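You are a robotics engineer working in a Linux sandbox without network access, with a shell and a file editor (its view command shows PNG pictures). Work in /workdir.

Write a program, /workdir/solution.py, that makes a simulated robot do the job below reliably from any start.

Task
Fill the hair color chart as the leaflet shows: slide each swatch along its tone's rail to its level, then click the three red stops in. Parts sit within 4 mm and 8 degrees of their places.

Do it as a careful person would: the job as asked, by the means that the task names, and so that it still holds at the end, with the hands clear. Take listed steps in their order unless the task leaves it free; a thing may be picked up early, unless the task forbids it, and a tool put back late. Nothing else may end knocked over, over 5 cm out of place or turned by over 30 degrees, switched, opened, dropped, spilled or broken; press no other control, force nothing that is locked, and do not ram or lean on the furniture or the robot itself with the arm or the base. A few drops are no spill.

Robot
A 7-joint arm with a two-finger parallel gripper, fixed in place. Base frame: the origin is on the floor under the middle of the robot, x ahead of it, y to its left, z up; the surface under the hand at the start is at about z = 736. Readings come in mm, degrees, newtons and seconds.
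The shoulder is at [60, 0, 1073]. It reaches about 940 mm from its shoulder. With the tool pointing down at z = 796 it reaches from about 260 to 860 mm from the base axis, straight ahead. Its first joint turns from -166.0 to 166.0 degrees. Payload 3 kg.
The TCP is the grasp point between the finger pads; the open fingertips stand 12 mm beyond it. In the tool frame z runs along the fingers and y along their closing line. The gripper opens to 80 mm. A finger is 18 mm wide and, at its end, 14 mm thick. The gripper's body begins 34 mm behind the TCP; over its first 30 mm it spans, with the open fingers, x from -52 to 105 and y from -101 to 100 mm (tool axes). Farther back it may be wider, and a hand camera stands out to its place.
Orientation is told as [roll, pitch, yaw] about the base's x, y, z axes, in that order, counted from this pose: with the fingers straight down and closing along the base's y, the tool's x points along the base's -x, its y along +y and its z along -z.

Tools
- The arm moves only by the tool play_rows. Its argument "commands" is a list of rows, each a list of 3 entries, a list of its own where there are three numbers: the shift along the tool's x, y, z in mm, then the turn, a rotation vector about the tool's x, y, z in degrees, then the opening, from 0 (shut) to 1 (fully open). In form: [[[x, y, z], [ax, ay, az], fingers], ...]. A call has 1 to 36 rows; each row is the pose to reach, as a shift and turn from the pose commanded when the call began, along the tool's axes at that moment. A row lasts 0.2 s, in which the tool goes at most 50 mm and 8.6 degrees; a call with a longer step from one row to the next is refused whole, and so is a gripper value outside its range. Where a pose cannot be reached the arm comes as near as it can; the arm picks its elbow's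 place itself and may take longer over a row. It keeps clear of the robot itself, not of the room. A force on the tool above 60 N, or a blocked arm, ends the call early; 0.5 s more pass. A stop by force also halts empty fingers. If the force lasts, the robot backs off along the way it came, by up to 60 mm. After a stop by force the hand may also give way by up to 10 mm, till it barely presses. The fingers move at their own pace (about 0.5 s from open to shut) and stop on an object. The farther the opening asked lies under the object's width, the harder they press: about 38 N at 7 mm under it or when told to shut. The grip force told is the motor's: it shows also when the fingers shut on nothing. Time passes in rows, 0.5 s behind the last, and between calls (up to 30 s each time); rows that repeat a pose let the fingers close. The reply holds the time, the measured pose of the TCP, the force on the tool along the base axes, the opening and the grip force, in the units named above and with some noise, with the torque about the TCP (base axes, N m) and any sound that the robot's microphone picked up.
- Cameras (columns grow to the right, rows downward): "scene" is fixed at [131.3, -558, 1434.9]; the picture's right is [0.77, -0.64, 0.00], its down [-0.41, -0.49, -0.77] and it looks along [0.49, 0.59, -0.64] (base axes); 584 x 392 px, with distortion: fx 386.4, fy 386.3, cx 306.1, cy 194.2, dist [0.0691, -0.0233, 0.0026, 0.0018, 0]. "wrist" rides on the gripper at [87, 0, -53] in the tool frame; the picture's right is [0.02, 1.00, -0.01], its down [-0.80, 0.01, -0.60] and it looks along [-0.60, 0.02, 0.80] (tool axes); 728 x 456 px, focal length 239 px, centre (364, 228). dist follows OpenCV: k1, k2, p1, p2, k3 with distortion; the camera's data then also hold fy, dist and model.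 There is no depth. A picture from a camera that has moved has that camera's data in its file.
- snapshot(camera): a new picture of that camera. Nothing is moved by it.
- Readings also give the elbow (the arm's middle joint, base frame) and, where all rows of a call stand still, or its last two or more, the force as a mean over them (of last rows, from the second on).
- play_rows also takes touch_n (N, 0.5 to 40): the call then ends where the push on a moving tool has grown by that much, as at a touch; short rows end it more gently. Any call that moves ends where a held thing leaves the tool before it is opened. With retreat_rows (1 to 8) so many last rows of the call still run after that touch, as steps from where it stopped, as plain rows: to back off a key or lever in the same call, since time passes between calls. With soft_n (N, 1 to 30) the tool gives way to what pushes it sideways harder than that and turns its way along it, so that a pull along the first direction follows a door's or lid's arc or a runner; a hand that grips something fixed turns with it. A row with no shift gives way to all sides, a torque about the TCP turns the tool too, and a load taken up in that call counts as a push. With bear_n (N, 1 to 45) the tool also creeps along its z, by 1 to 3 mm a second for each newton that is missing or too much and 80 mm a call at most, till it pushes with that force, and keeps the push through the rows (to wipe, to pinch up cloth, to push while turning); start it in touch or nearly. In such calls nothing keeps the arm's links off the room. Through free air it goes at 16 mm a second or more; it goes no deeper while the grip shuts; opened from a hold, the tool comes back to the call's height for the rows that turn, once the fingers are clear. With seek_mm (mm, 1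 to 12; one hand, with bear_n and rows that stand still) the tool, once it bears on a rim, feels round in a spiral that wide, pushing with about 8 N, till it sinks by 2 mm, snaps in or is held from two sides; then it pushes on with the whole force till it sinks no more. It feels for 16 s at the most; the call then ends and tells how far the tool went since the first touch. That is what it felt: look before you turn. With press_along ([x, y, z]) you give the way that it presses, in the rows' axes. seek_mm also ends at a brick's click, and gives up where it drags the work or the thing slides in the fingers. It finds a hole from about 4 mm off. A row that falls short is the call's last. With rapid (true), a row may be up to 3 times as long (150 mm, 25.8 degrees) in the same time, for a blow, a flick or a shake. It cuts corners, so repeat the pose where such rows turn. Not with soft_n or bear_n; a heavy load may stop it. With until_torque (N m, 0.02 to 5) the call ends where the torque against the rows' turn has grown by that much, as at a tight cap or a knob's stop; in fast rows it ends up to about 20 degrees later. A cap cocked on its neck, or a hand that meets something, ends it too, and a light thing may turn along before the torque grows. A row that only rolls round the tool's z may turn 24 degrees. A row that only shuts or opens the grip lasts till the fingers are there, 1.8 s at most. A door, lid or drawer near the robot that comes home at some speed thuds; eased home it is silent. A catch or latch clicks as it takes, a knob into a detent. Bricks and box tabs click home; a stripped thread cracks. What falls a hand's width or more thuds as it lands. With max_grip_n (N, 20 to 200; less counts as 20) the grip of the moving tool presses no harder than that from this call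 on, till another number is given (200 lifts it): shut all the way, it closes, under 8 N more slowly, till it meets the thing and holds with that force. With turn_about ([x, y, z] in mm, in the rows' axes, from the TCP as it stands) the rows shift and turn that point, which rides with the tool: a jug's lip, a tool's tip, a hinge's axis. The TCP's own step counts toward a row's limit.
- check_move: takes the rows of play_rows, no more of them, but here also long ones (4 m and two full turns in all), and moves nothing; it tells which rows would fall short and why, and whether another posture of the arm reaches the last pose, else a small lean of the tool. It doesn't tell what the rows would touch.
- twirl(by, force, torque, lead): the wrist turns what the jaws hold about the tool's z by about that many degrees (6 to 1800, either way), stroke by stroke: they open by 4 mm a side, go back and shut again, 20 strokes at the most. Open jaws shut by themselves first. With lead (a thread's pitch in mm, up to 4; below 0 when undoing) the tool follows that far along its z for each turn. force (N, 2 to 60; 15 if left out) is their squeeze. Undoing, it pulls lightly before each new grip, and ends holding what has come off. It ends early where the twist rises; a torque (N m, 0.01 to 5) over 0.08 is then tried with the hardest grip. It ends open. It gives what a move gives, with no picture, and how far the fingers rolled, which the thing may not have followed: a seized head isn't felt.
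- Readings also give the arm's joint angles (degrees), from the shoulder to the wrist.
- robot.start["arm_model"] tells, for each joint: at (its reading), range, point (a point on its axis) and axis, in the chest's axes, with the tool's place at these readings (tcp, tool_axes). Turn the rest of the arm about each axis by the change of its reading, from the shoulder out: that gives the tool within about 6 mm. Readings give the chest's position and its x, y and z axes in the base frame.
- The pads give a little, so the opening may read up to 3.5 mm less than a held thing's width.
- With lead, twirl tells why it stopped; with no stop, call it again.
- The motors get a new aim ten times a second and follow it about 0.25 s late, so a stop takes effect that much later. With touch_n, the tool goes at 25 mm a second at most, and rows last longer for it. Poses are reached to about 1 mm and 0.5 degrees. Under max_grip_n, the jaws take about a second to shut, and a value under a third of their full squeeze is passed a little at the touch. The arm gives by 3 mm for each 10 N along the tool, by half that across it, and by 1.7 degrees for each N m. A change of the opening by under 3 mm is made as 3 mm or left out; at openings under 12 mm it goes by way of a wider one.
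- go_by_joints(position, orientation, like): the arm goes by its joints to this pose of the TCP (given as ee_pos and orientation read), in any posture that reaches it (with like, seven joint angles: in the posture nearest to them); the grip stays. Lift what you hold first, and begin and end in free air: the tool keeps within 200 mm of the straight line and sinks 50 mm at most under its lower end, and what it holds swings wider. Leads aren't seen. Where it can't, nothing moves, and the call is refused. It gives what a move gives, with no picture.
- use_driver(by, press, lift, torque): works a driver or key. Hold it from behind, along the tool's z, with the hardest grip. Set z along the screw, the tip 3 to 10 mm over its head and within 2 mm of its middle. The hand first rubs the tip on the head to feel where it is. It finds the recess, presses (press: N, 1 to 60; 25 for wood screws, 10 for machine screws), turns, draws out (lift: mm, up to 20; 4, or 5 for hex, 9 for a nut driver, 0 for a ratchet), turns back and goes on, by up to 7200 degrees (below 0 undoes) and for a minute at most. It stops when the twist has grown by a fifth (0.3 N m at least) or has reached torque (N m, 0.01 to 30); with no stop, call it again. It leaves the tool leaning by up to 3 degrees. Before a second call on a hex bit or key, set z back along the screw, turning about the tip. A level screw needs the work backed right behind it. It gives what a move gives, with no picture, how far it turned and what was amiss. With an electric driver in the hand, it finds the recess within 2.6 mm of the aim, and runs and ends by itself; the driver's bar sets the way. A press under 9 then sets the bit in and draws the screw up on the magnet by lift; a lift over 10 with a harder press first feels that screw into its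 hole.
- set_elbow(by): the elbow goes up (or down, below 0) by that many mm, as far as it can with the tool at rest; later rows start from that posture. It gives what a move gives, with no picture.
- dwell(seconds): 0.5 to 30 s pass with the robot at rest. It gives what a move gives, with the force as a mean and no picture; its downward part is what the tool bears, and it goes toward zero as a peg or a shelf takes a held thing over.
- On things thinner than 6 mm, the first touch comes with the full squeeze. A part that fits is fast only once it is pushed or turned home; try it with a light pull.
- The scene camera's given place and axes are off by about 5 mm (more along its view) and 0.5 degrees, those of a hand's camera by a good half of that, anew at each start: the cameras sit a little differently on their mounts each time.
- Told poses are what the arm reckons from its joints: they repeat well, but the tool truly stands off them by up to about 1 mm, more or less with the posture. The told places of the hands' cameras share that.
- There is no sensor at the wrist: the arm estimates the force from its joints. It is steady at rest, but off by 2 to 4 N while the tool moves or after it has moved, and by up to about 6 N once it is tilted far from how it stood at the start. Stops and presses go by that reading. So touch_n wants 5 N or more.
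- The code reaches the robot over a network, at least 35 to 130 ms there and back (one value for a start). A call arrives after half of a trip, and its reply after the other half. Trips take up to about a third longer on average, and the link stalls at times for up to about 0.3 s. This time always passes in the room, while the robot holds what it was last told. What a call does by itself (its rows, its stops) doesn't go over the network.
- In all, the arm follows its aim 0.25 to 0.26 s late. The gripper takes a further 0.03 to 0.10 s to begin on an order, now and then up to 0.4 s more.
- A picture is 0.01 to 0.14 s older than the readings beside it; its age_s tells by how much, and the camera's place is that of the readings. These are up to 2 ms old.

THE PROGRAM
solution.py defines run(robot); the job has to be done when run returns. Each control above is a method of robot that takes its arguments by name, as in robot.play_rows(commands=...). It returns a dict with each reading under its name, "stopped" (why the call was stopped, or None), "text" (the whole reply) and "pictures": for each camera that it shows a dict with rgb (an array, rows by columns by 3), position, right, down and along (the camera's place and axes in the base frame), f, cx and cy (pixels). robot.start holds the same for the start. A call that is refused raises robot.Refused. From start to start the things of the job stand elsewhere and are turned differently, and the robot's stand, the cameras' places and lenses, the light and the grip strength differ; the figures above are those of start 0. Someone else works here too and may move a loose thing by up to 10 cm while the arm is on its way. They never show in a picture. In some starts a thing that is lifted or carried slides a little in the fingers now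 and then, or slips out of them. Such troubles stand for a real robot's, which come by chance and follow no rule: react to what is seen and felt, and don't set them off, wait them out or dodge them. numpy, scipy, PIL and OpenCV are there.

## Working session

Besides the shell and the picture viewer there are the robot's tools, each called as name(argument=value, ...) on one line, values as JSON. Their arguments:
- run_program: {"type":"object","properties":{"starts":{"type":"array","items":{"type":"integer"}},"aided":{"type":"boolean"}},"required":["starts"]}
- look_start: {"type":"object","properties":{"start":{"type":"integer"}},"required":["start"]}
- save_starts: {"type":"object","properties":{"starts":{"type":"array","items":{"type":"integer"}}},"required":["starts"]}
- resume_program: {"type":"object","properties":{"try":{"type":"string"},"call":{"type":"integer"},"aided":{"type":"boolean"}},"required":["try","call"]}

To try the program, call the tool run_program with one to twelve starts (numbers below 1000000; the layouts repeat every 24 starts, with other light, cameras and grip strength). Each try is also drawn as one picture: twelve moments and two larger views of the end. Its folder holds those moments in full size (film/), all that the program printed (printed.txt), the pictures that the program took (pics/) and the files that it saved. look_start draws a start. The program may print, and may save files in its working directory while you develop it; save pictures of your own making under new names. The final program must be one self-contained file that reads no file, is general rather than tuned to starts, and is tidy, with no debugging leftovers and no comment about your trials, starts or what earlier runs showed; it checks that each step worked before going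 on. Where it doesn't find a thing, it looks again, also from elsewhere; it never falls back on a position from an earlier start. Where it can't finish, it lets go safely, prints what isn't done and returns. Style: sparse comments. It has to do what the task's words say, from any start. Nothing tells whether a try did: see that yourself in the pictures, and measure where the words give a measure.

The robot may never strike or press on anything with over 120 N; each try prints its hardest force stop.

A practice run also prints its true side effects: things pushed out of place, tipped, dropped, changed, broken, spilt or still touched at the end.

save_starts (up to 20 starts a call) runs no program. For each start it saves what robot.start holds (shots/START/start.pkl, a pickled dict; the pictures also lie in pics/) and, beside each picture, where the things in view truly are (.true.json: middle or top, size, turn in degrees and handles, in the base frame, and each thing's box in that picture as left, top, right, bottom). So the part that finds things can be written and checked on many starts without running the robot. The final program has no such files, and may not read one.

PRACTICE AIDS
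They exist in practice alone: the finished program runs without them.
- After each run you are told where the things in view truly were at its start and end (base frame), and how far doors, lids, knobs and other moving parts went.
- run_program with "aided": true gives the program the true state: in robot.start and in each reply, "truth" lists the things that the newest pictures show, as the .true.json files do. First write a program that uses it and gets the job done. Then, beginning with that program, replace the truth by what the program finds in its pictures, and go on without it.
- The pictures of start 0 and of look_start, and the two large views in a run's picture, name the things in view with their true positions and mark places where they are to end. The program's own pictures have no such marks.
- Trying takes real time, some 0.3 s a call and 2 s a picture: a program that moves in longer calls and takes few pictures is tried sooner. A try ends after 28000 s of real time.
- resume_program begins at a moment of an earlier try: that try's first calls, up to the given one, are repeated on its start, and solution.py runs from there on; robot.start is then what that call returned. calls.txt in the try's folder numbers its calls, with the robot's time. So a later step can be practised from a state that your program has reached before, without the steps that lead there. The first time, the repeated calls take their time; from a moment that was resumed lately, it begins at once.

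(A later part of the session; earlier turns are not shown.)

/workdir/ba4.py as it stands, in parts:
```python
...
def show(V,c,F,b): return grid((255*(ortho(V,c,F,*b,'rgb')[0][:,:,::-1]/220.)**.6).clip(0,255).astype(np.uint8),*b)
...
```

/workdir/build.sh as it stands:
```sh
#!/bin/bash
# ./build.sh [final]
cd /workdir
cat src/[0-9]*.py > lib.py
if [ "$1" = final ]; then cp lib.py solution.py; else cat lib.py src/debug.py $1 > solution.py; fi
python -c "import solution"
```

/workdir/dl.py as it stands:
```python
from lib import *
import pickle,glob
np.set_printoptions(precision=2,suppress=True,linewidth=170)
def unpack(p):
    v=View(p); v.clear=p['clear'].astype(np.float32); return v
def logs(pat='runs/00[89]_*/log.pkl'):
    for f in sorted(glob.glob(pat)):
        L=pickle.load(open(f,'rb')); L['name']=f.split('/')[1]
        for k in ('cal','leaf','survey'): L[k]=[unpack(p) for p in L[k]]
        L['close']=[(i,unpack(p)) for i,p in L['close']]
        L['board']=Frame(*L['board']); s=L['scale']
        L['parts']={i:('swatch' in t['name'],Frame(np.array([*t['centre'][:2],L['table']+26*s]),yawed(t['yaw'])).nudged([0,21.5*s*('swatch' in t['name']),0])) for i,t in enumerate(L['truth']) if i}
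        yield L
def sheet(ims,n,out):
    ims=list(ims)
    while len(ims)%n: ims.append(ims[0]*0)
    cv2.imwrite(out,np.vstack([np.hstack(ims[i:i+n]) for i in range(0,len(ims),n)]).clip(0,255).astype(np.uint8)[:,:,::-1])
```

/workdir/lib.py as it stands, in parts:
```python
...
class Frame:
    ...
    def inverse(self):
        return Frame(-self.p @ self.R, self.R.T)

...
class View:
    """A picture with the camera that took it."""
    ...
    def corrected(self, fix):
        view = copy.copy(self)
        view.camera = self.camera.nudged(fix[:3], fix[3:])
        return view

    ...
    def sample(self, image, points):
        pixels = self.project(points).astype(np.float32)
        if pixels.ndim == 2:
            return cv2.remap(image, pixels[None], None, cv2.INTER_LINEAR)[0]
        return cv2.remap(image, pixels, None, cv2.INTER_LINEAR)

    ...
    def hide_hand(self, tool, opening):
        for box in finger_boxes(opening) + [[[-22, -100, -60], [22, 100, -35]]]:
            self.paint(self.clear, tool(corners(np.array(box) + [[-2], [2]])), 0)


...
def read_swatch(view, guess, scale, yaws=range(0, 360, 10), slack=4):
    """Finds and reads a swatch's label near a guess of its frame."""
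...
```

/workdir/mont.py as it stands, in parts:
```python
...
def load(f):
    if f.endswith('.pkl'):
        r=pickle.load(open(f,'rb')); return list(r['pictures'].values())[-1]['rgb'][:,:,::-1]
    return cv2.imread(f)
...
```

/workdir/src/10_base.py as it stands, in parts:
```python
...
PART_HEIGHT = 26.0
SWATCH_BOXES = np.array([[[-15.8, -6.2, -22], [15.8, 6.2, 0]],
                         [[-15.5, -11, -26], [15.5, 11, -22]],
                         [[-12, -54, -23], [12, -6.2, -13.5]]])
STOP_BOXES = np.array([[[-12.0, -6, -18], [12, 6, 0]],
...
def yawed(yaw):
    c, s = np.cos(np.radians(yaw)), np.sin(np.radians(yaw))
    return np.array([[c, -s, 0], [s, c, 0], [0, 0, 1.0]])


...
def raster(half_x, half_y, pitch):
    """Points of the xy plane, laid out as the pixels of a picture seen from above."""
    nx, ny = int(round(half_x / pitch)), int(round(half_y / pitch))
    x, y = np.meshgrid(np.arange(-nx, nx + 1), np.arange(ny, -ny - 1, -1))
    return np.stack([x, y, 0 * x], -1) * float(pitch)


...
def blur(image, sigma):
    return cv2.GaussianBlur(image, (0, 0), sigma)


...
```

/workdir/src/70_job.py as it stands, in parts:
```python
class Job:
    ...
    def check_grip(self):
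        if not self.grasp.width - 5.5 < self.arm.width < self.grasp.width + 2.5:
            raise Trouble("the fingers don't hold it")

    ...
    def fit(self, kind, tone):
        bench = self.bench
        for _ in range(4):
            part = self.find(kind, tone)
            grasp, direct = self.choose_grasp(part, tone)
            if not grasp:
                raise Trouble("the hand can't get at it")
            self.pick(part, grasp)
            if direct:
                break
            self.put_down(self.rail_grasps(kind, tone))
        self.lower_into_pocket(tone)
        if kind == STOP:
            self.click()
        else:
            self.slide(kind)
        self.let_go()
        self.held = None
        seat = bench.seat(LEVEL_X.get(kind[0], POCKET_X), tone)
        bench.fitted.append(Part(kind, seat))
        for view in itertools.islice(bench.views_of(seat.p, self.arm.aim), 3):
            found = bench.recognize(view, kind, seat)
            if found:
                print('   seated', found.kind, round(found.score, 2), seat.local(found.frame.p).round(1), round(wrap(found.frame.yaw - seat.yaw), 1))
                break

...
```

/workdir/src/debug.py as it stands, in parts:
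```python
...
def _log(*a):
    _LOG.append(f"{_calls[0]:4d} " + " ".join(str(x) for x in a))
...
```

```bash
cd /workdir && for s in 0 3 4; do tail -12 runs/010_start$s/log.txt; done; sed -n 50,130p runs/010_start3/log.txt | cut -c1-190
```

```text
 310 < find <9V [713.8 482.  763.1] -80 s=0.95 up=[0.0, 0.0, 1.0]>
 310 > choose_grasp <9V [713.8 482.  763.1] -80 s=0.95 up=[0.0, 0.0, 1.0]> V
 310 < choose_grasp [G([ 0.   0.  -5.4] yaw90 lean12 w32 o47),False]
 310 > pick <9V [713.8 482.  763.1] -80 s=0.95 up=[0.0, 0.0, 1.0]> G([ 0.   0.  -5.4] yaw90 lean12 w32 o47)
 311    play 16 [56.2  0.9 44.3]  -> [713.2, 482.2, 785.1] [0.1, -12.0, 10.6] F [0.1, 0.3, 0.9] w 46.7   t 458.9
 312    play 2 [-0.5 -0.3  0.1]  -> [713.2, 482.3, 785.6] [0.2, -12.0, 10.6] F [0.4, 0.2, 0.9] w 46.7   t 459.9
 313    play 7 [ 5.3 -0.4 27.4] 8 -> [714.5, 481.6, 757.6] [0.2, -12.0, 10.5] F [0.6, -0.6, -0.9] w 46.7   t 461.9
 314    play 5 [0. 0. 0.]  -> [714.4, 482.1, 758.4] [0.1, -12.0, 10.1] F [0.8, 0.3, 0.7] w 23.7   t 463.7
 314 ! pick the fingers don't hold it
 314 ! fit the fingers don't hold it
 315    snap wrist
 316    snap scene
  65 < find <3C [ 764.1 -233.   761.1] -70 s=0.95 up=[0.0, 0.0, 1.0]>
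  65 > choose_grasp <3C [ 764.1 -233.   761.1] -70 s=0.95 up=[0.0, 0.0, 1.0]> C
  65 < choose_grasp [G([ 0.   0.  -8.6] yaw90 lean0 w34 o41),False]
  65 > pick <3C [ 764.1 -233.   761.1] -70 s=0.95 up=[0.0, 0.0, 1.0]> G([ 0.   0.  -8.6] yaw90 lean0 w34 o41)
  66    play 4 [31.1 -9.7 35.3]  -> [764.0, -233.1, 783.4] [-0.1, -0.2, 19.8] F [1.2, 0.1, 1.8] w 40.7   t 97.7
  67    play 2 [-0.1  0.1  0.3]  -> [764.0, -233.1, 783.4] [-0.1, -0.2, 19.8] F [1.2, 0.1, 1.8] w 40.7   t 98.7
  68    play 8 [-0.1  0.1 30.9] 8 -> [763.9, -232.9, 752.5] [-0.1, -0.2, 19.8] F [1.6, -1.1, 1.6] w 40.7   t 100.8
  69    play 5 [0. 0. 0.]  -> [764.5, -233.2, 753.9] [0.2, 0.0, 19.8] F [0.2, 0.3, 2.9] w 25.9   t 102.6
  69 ! pick the fingers don't hold it
  69 ! fit the fingers don't hold it
  70    snap wrist
  71    snap scene
 294 < find <9N [801.  325.6 756. ] -80 s=0.94 up=[0.0, 0.0, 1.0]>
 294 > choose_grasp <9N [801.  325.6 756. ] -80 s=0.94 up=[0.0, 0.0, 1.0]> N
 294 < choose_grasp [G([ 0.   0.  -3.4] yaw90 lean22 w30 o45),False]
 294 > pick <9N [801.  325.6 756. ] -80 s=0.94 up=[0.0, 0.0, 1.0]> G([ 0.   0.  -3.4] yaw90 lean22 w30 o45)
 295    play 5 [ 58.3 -10.3  50.2]  -> [800.9, 326.0, 778.3] [0.2, -22.1, 10.2] F [0.1, 1.2, 0.0] w 44.8   t 447.3
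 296    play 2 [ 0.1 -0.4  0.3]  -> [801.1, 325.7, 777.9] [0.2, -22.1, 10.2] F [0.0, 1.0, 0.4] w 44.8   t 448.3
 297    play 7 [ 9.6 -0.1 23.4] 8 -> [800.8, 325.1, 753.1] [0.2, -22.1, 10.2] F [0.4, 0.1, 1.3] w 44.8   t 450.3
 298    play 5 [0. 0. 0.]  -> [801.0, 325.1, 753.4] [-0.2, -22.1, 10.3] F [-0.6, 0.0, 2.1] w 20.7   t 452.1
 298 ! pick the fingers don't hold it
 298 ! fit the fingers don't hold it
 299    snap wrist
 300    snap scene
  42    snap wrist
  42 > recognize view 3N F[645.7 123.4 761.1]y-121
  42 < recognize <3N [645.3 123.2 761.1] -120 s=0.95 up=[0.0, 0.0, 1.0]>
  42 < examine <3N [645.3 123.2 761.1] -120 s=0.95 up=[0.0, 0.0, 1.0]>
  42 < find <3N [645.3 123.2 761.1] -120 s=0.95 up=[0.0, 0.0, 1.0]>
  42 > choose_grasp <3N [645.3 123.2 761.1] -120 s=0.95 up=[0.0, 0.0, 1.0]> N
  42 < choose_grasp [G([ 0.   0.  -0.1] yaw-180 lean0 w13 o28),True]
  42 > pick <3N [645.3 123.2 761.1] -120 s=0.95 up=[0.0, 0.0, 1.0]> G([ 0.   0.  -0.1] yaw-180 lean0 w13 o28)
  43    play 5 [ 71.4 -11.   50.6]  -> [645.1, 123.1, 783.1] [0.2, 0.1, 60.2] F [1.0, 0.7, 0.9] w 28.5   t 65.2
  44    play 2 [-0.2 -0.1  0. ]  -> [645.1, 123.1, 783.2] [0.2, 0.1, 60.2] F [1.0, 0.7, 0.9] w 28.5   t 66.2
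  45    play 6 [-0.3 -0.1 22.3] 8 -> [645.6, 123.2, 761.2] [0.2, 0.1, 60.2] F [0.8, -0.3, 0.2] w 28.5   t 68.0
  46    play 5 [0. 0. 0.]  -> [645.7, 123.5, 760.6] [0.2, 0.1, 60.2] F [0.1, -0.2, 1.2] w 10.0   t 69.7
  47    snap wrist
  48    play 2 [  0.   0. -30.]  -> [645.4, 123.5, 790.2] [0.1, 0.0, 60.2] F [1.2, -1.2, 0.0] w 10.0   t 70.7
  48 > lower_into_pocket N
  49    play 11 [ 188.3 -217.5  -26.1]  -> [740.8, -148.0, 816.5] [-0.3, 0.2, 84.7] F [-0.6, 0.1, 0.9] w 10.0   t 73.5
  50    snap wrist
  50 > board_is_in_place view
  50 < board_is_in_place True
  51    play 4 [ 0.2  0.2 30.6]  -> [740.4, -147.8, 786.3] [0.1, -0.1, 84.7] F [1.2, 0.9, 0.4] w 10.0   t 74.9
  52    play 3 [ 0.4 -0.2  1.4]  -> [740.6, -148.0, 784.7] [0.1, -0.2, 84.7] F [-0.2, 0.6, 0.7] w 10.0   t 76.0
  53    snap wrist
  54    play 8 [ 0.  -0.  15.8] 6 -> [741.9, -148.2, 773.5] [0.1, -0.2, 84.7] F [0.6, 0.6, 0.4] w 10.0  stopped in row 8: the force on the tool changed by as much a t 78.5
  54 > slide 3N
  55    play 1 [-0.   0.  -0.3]  -> [740.8, -148.2, 773.3] [0.1, -0.2, 84.7] F [0.2, 2.1, 0.8] w 9.6   t 79.3
  56    play 6 [-8.  0.  0.] 9 -> [741.9, -140.6, 773.6] [0.1, -0.1, 84.7] F [-1.0, -0.1, 0.9] w 9.6   t 81.0
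  57    play 26 [-128.4    0.     0.1] 9 -> [752.9, -12.6, 773.3] [0.1, -0.1, 84.7] F [0.8, -1.2, 0.1] w 9.6   t 86.8
  58    play 3 [-4.  0.  0.] 9 -> [753.6, -8.6, 773.2] [0.1, -0.1, 84.7] F [1.0, -1.7, 1.2] w 9.6   t 87.9
  59    play 1 [ 0.4 -0.2  0.6]  -> [753.6, -8.7, 773.2] [0.1, -0.1, 84.7] F [1.0, -1.6, 1.3] w 9.6   t 88.7
  59 > let_go
  60    play 5 [0. 0. 0.]  -> [753.6, -8.7, 773.1] [0.1, -0.1, 84.7] F [0.9, -1.6, 1.1] w 21.8   t 90.4
  61    play 2 [  0.   0. -30.]  -> [754.0, -9.2, 802.7] [0.2, -0.2, 84.7] F [0.0, 0.5, 0.1] w 21.8   t 91.4
  62    play 5 [-71.6  11.9 -43.2]  -> [748.1, 63.7, 846.4] [0.1, -0.1, 84.7] F [0.7, 0.6, 0.7] w 21.8   t 92.9
  63    snap wrist
  63 > recognize view 3N F[753.4  -8.7 774. ]y-95
  63 < recognize <3N [753.5  -9.1 774. ] -95 s=0.96 up=[0.0, 0.0, 1.0]>
  63 > fit 3C C
  63 > find 3C C
  63 > choose_grasp <3C [ 764.3 -233.5  761.1] -70 s=0.93 up=[0.0, 0.0, 1.0]> C
  63 < choose_grasp [G([ 0.   0.  -8.6] yaw90 lean0 w34 o49),False]
  63 > examine <3C [ 764.3 -233.5  761.1] -70 s=0.93 up=[0.0, 0.0, 1.0]> F[ 764.3 -233.5  752.5]y-160
  64    play 12 [271.9 -66.9  27.3]  -> [790.0, -213.3, 818.4] [-0.1, -0.2, 19.7] F [1.0, 0.1, -0.6] w 21.8   t 96.0
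  65    snap wrist
  65 > recognize view 3C F[ 764.3 -233.5  761.1]y-70
  65 < recognize <3C [ 764.1 -233.   761.1] -70 s=0.95 up=[0.0, 0.0, 1.0]>
  65 < examine <3C [ 764.1 -233.   761.1] -70 s=0.95 up=[0.0, 0.0, 1.0]>
  65 < find <3C [ 764.1 -233.   761.1] -70 s=0.95 up=[0.0, 0.0, 1.0]>
  65 > choose_grasp <3C [ 764.1 -233.   761.1] -70 s=0.95 up=[0.0, 0.0, 1.0]> C
  65 < choose_grasp [G([ 0.   0.  -8.6] yaw90 lean0 w34 o41),False]
  65 > pick <3C [ 764.1 -233.   761.1] -70 s=0.95 up=[0.0, 0.0, 1.0]> G([ 0.   0.  -8.6] yaw90 lean0 w34 o41)
  66    play 4 [31.1 -9.7 35.3]  -> [764.0, -233.1, 783.4] [-0.1, -0.2, 19.8] F [1.2, 0.1, 1.8] w 40.7   t 97.7
  67    play 2 [-0.1  0.1  0.3]  -> [764.0, -233.1, 783.4] [-0.1, -0.2, 19.8] F [1.2, 0.1, 1.8] w 40.7   t 98.7
  68    play 8 [-0.1  0.1 30.9] 8 -> [763.9, -232.9, 752.5] [-0.1, -0.2, 19.8] F [1.6, -1.1, 1.6] w 40.7   t 100.8
  69    play 5 [0. 0. 0.]  -> [764.5, -233.2, 753.9] [0.2, 0.0, 19.8] F [0.2, 0.3, 2.9] w 25.9   t 102.6
  69 ! pick the fingers don't hold it
  69 ! fit the fingers don't hold it
  70    snap wrist
  71    snap scene
```

```bash
cd /workdir && cat > show.py <<'E'
# usage: show.py ncols zoom crop(0/1) run:call ...
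import sys,cv2,numpy as np,glob
n=int(sys.argv[1]); z=float(sys.argv[2]); crop=int(sys.argv[3]); ims=[]
for a in sys.argv[4:]:
    run,calls=a.split(':')
    for c in calls.split(','):
        f=glob.glob(f'/workdir/runs/{run.replace("_","_start")}/pics/{int(c):03d}_*.png')[-1]
        im=cv2.imread(f)
        if im.shape[0]!=456: im=cv2.resize(im,(728,456))
        if crop==1: im=im[130:390,234:494]
        if crop==2: im=im[0:400,134:594]
        im=cv2.resize(im,None,fx=z,fy=z,interpolation=cv2.INTER_CUBIC)
        cv2.putText(im,f'{run}:{c}',(4,16),0,.5,(0,255,255),1); ims.append(im)
while len(ims)%n: ims.append(ims[0]*0)
cv2.imwrite('/workdir/v/a.png',np.vstack([np.hstack(ims[i:i+n]) for i in range(0,len(ims),n)]))
E
ls runs/010_start3/pics | tail -5; cat runs/010_start3/pics/070_wrist.json; python show.py 3 2 1 010_0:315 010_3:70 010_4:299
```

```text
080_wrist.png
086_wrist.json
086_wrist.png
087_scene.json
087_scene.pngcat: runs/010_start3/pics/070_wrist.json: No such file or directory
Traceback (most recent call last):
  File "/workdir/show.py", line 7, in <module>
    f=glob.glob(f'/workdir/runs/{run.replace("_","_start")}/pics/{int(c):03d}_*.png')[-1]
      ~~~~~~~~~~~~~~~~~~~~~~~~~~~~~~~~~~~~~~~~~~~~~~~~~~~~~~~~~~~~~~~~~~~~~~~~~~~~~~~^^^^
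IndexError: list index out of range
```

View /workdir/v/a.png

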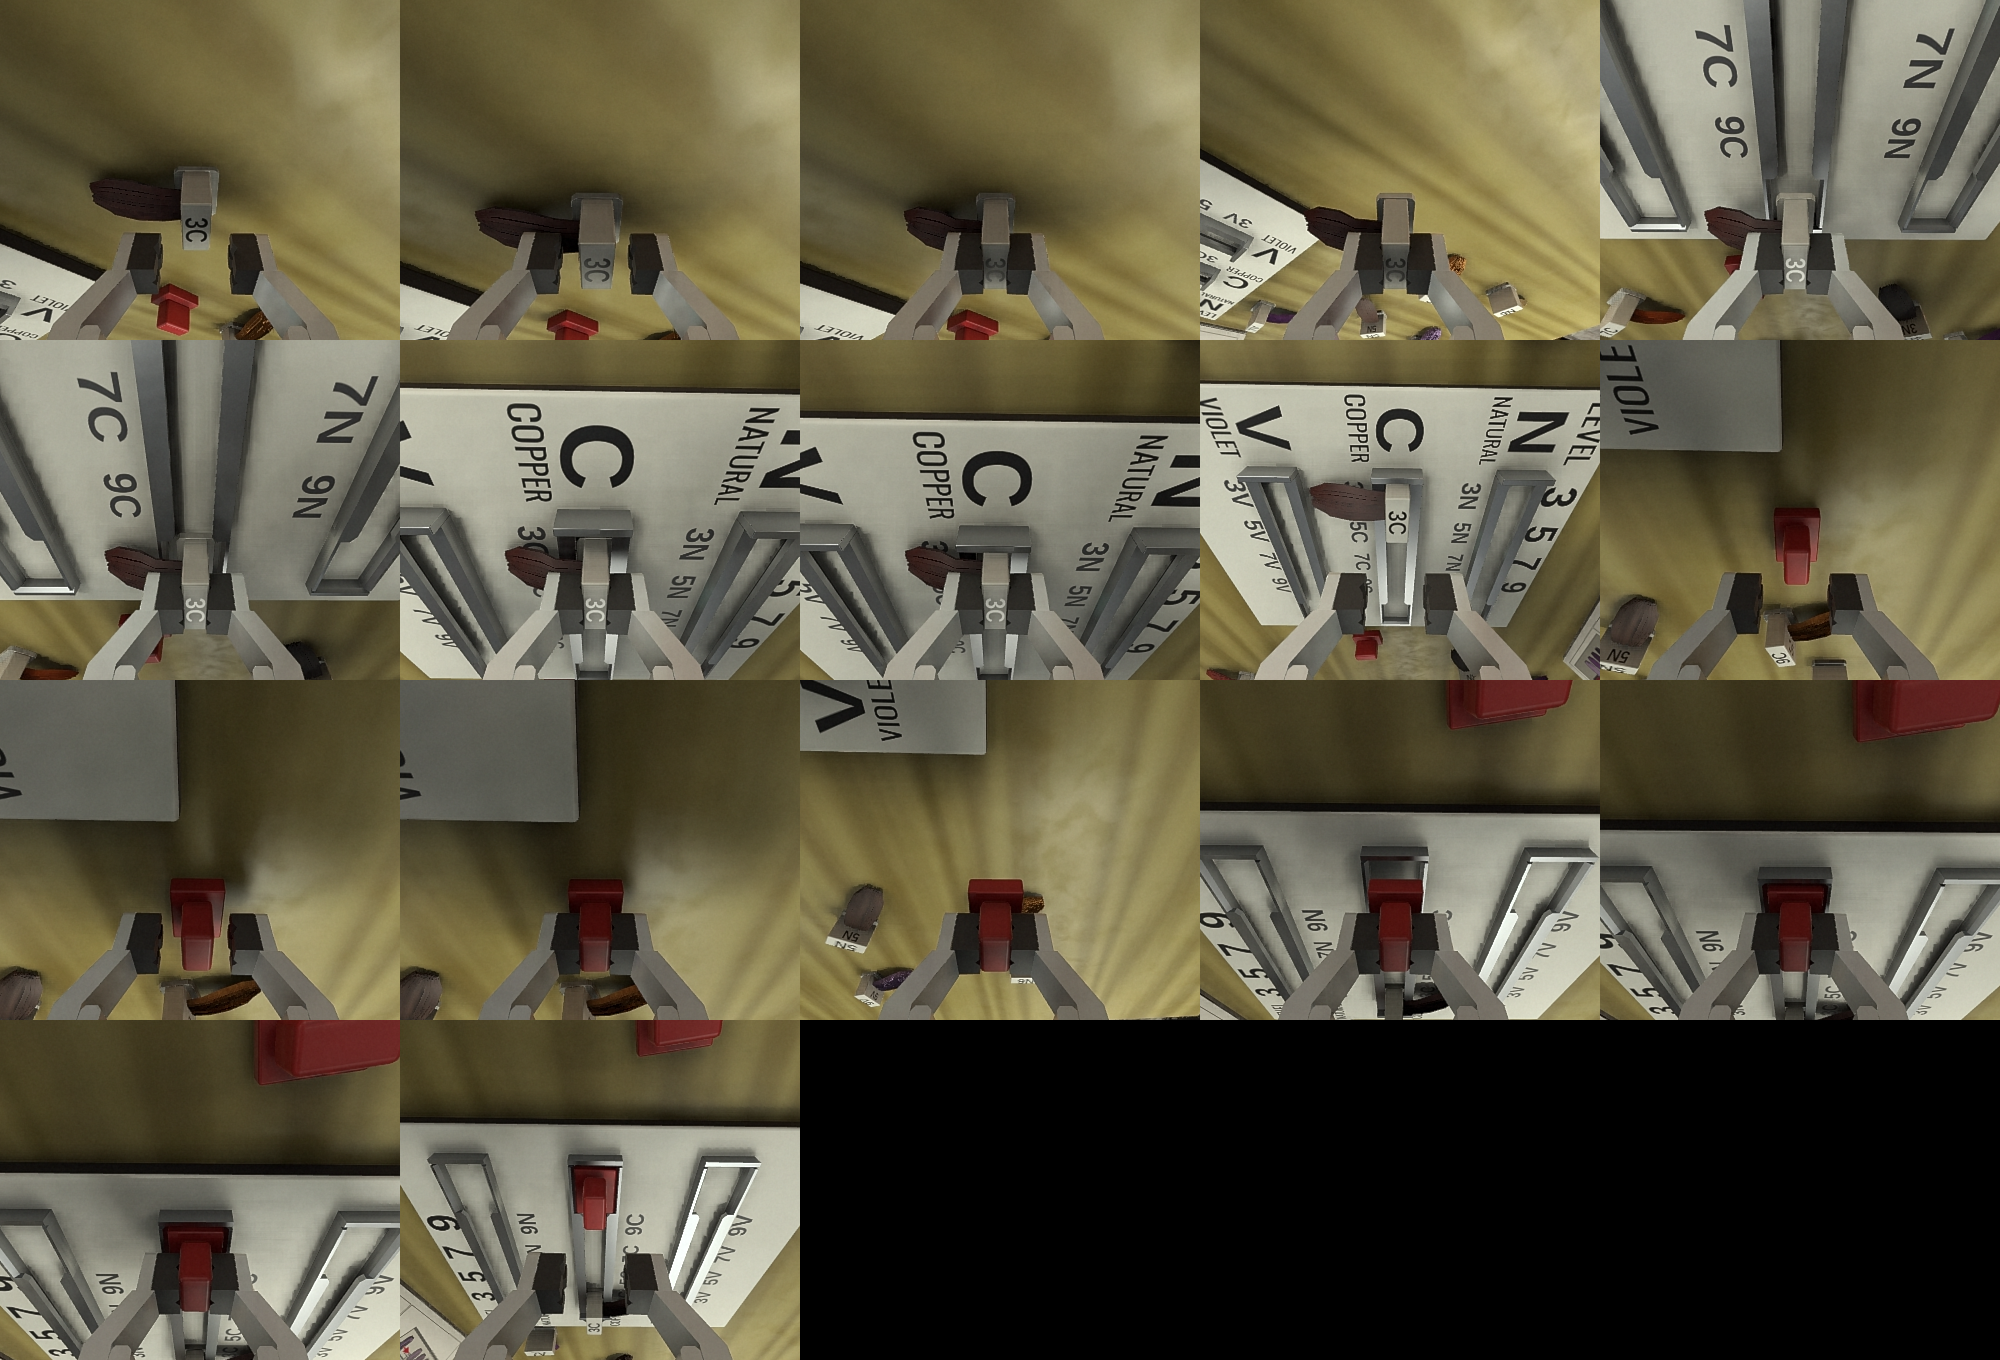

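```bash
cd /workdir && ls runs/010_start3/pics | grep png | tr '\n' ' '; grep -c snap runs/010_start3/log.txt; ls runs/010_start0/pics | grep -c png;  grep -c snap runs/010_start0/log.txt; tail -3 runs/010_start3/calls.txt | cut -c1-150; cat runs/010_start3/pics/086_wrist.json; ls runs/010_start3
```

```text
000_scene.png 000_wrist.png 002_wrist.png 005_wrist.png 007_wrist.png 010_wrist.png 012_wrist.png 015_wrist.png 017_wrist.png 020_wrist.png 022_wrist.png 024_wrist.png 027_wrist.png 029_wrist.png 032_wrist.png 034_wrist.png 037_wrist.png 039_wrist.png 042_wrist.png 044_wrist.png 047_wrist.png 049_wrist.png 052_wrist.png 058_wrist.png 061_wrist.png 065_wrist.png 078_wrist.png 080_wrist.png 086_wrist.png 087_scene.png 28
83
81
69 102.6 s play_rows
70 102.6 s snapshot
71 102.7 s snapshot
{"position": [678.2, -267.3, 804.5], "right": [-0.3402, 0.9375, -0.0736], "down": [0.8047, 0.3307, 0.4931], "along": [0.4866, 0.1085, -0.8669], "f": 246.0, "cx": 364.0, "cy": 228.0, "age_s": 0.074}calls.txt
film
film.png
log.txt
pics
printed.txt
solution.py
state.pkl
```

```bash
cd /workdir && cat > rl.py <<'E'
# run loader: R=Run('010_3'); R.view(call), R.file(call), R.lines, R.truth(call)
from lib import *
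import glob,pickle,json,re
np.set_printoptions(precision=2,suppress=True,linewidth=170)
class Run:
    def __init__(s,name):
        s.name=name; s.dir='/workdir/runs/'+name.replace('_','_start',1)
        s.lines=open(s.dir+'/log.txt').read().split('\n')
        s.snaps=[int(l.split()[0]) for l in s.lines if ' snap ' in l]
        fs=sorted(glob.glob(s.dir+'/pics/*.png'),key=lambda f:int(f.split('/')[-1].split('_')[0]))
        s.files=dict(zip(s.snaps,fs[2:]))
        s.st=st=pickle.load(open(s.dir+'/state.pkl','rb'))
        s.board=Frame(*st['board']); s.scale=st['scale']; s.white=st['white']; s.mount=Frame(*st['mount']); s.table=s.board.p[2]-12*s.scale
    def file(s,c): return s.files[c]
    def view(s,c):
        P=json.load(open(s.file(c)[:-3]+'json')); P['rgb']=cv2.imread(s.file(c))[:,:,::-1]
        v=View(P); tool=v.camera@s.mount.inverse(); v=v.corrected(s.st['fix']); v.hide_hand(tool,s.st['widths'][c]); v.tool=tool
        return v
    def truth(s,c): return s.st['truths'][c]
def runs(pat): return [Run(f.split('/')[-2].replace('_start','_')) for f in sorted(glob.glob(f'/workdir/runs/{pat}_start*/state.pkl'))]
E
python - <<'E'
s=open('/workdir/show.py').read()
s=s.replace("import sys,cv2,numpy as np,glob","import sys\nfrom rl import *")
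s=s.replace("""f=glob.glob(f'/workdir/runs/{run.replace("_","_start")}/pics/{int(c):03d}_*.png')[-1]""","f=Run(run).file(int(c))")
open('/workdir/show.py','w').write(s)
E
python show.py 3 2 1 010_0:315 010_3:70 010_4:299
```

```text
(no output)
```

View /workdir/v/a.png

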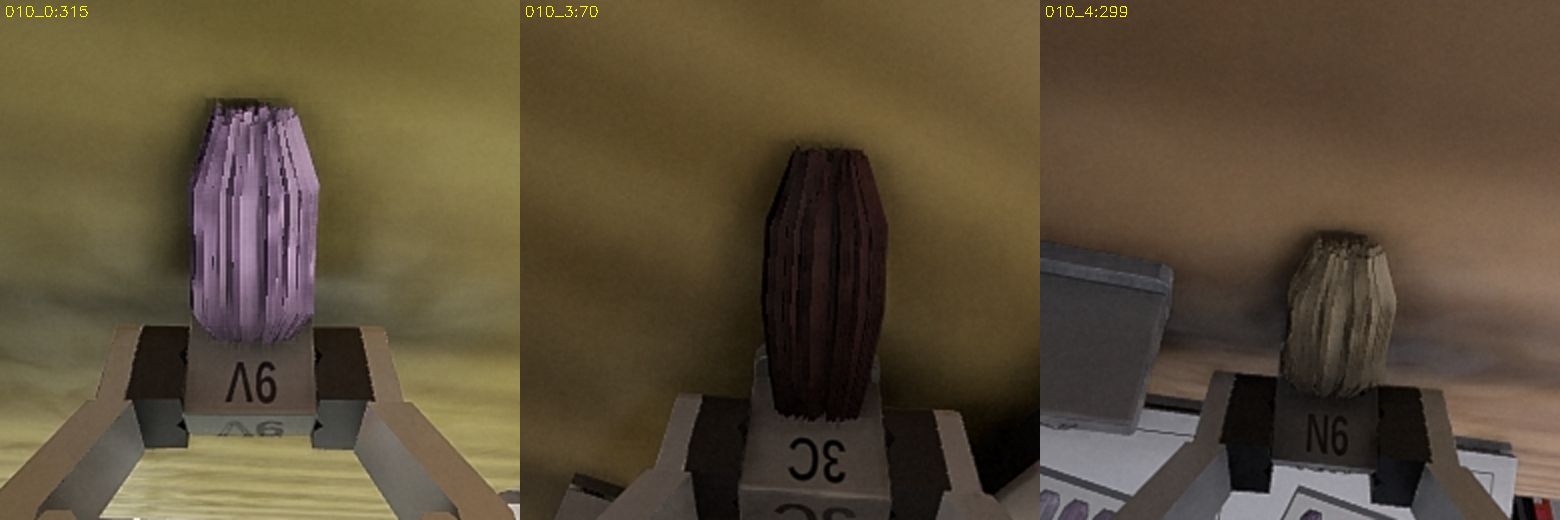

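```bash
cd /workdir && cat > t6.py <<'E'
from rl import *
ims=[];acc=[]
for R in runs('010'):
    L=R.lines
    for i,l in enumerate(L):
        m=re.match(r'\s*(\d+) < examine <(\w+) \[(.*?)\] (-?\d+)',l)
        if m:
            c=int(m[1]); v=R.view(c); f=Frame(np.array(m[3].split(),float),yawed(float(m[4])))
            f=read_swatch(v,f,R.scale,[0]).frame
            a=v.sample(v.rgb,f(raster(22,14,.1)*R.scale)); b=v.sample(v.rgb,f((raster(22,14,.1)-[0,0,22])*R.scale))
            g=[np.hypot(*np.gradient(np.log(blur(x.mean(2),1.5)+10))) for x in (a,b)]
            acc.append(g); 
            if len(ims)<6: ims.append(a)
g=np.mean(acc,0)
for k in (0,1):
    ims.append(np.dstack([g[k]/g[k].max()*255]*3))
    p=g[k][100:180].mean(0) if k==0 else g[k][45:70].mean(0); print('x',[(round((i-220)/10,1),round(p[i]*1e3)) for i in range(1,440) if p[i]>max(p[i-1],p[i+1]) and p[i]>p.max()*.4])
    p=g[k][:,110:330].mean(1); print('y',[(round((140-i)/10,1),round(p[i]*1e3)) for i in range(1,280) if p[i]>max(p[i-1],p[i+1]) and p[i]>p.max()*.4])
from dl import sheet
sheet(ims,4,'v/a.png')
E
python t6.py
```

```text
x [(-15.8, 61), (-7.8, 92), (-7.2, 97), (-6.7, 102), (-3.5, 138), (-2.8, 123), (-0.1, 136), (0.8, 150), (5.1, 90), (6.2, 135), (7.2, 126)]
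y [(4.5, 88), (3.7, 97), (1.1, 68), (0.4, 70), (-0.1, 71), (-3.4, 85), (-4.2, 75), (-6.7, 127)]
x [(-19.1, 19), (-18.0, 26), (-16.1, 30), (-15.7, 29), (-10.2, 28), (-9.6, 27), (-8.9, 29), (-5.9, 27), (-4.6, 30), (-3.2, 28), (-1.8, 26), (2.8, 35), (9.3, 22), (10.1, 21), (15.9, 41)]
y [(11.0, 53), (7.1, 38), (6.9, 38), (5.5, 54), (5.1, 54), (3.9, 57), (3.4, 57), (3.0, 58), (1.6, 53), (1.2, 53), (-0.5, 52), (-1.1, 53), (-1.4, 53), (-2.7, 54), (-3.4, 52), (-6.8, 71), (-7.9, 69), (-9.1, 32)]
```

View /workdir/v/a.png

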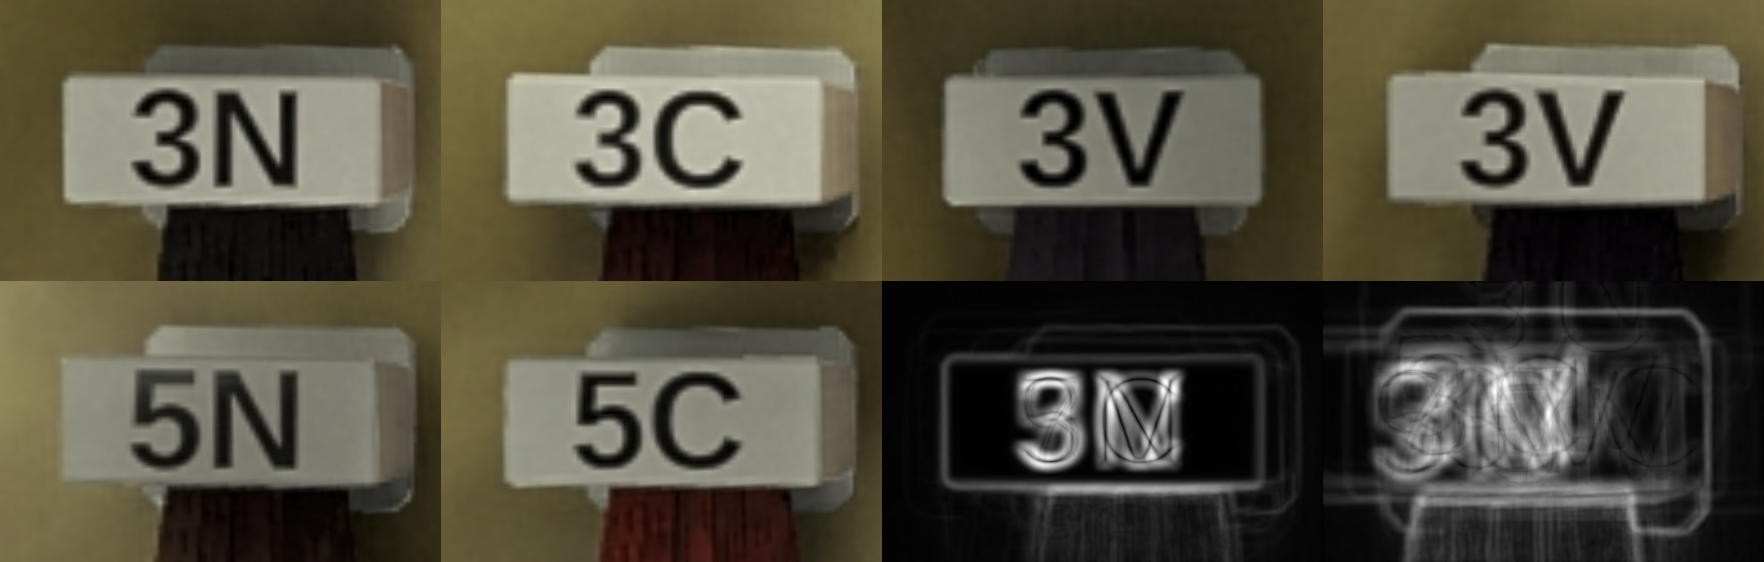

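```bash
cd /workdir && sed -i 's/if not self.grasp.width - 5.5 < self.arm.width/if not 0.4 * self.grasp.width < self.arm.width/' src/70_job.py && sed -i 's/\[\[-15.8, -6.2, -22\], \[15.8, 6.2, 0\]\]/[[-15.8, -6.5, -22], [15.8, 6.5, 0]]/; s/\[\[-15.5, -11, -26\], \[15.5, 11, -22\]\]/[[-15.8, -11, -26], [15.8, 11, -22]]/; s/\[12, -6.2, -13.5\]/[12, -6.5, -13.5]/' src/10_base.py && python - <<'E'
s=open('/workdir/src/70_job.py').read()
s=s.replace("print('   seated'","_log('   seated'")
open('/workdir/src/70_job.py','w').write(s)
E
./build.sh
```

```text
(no output)
```

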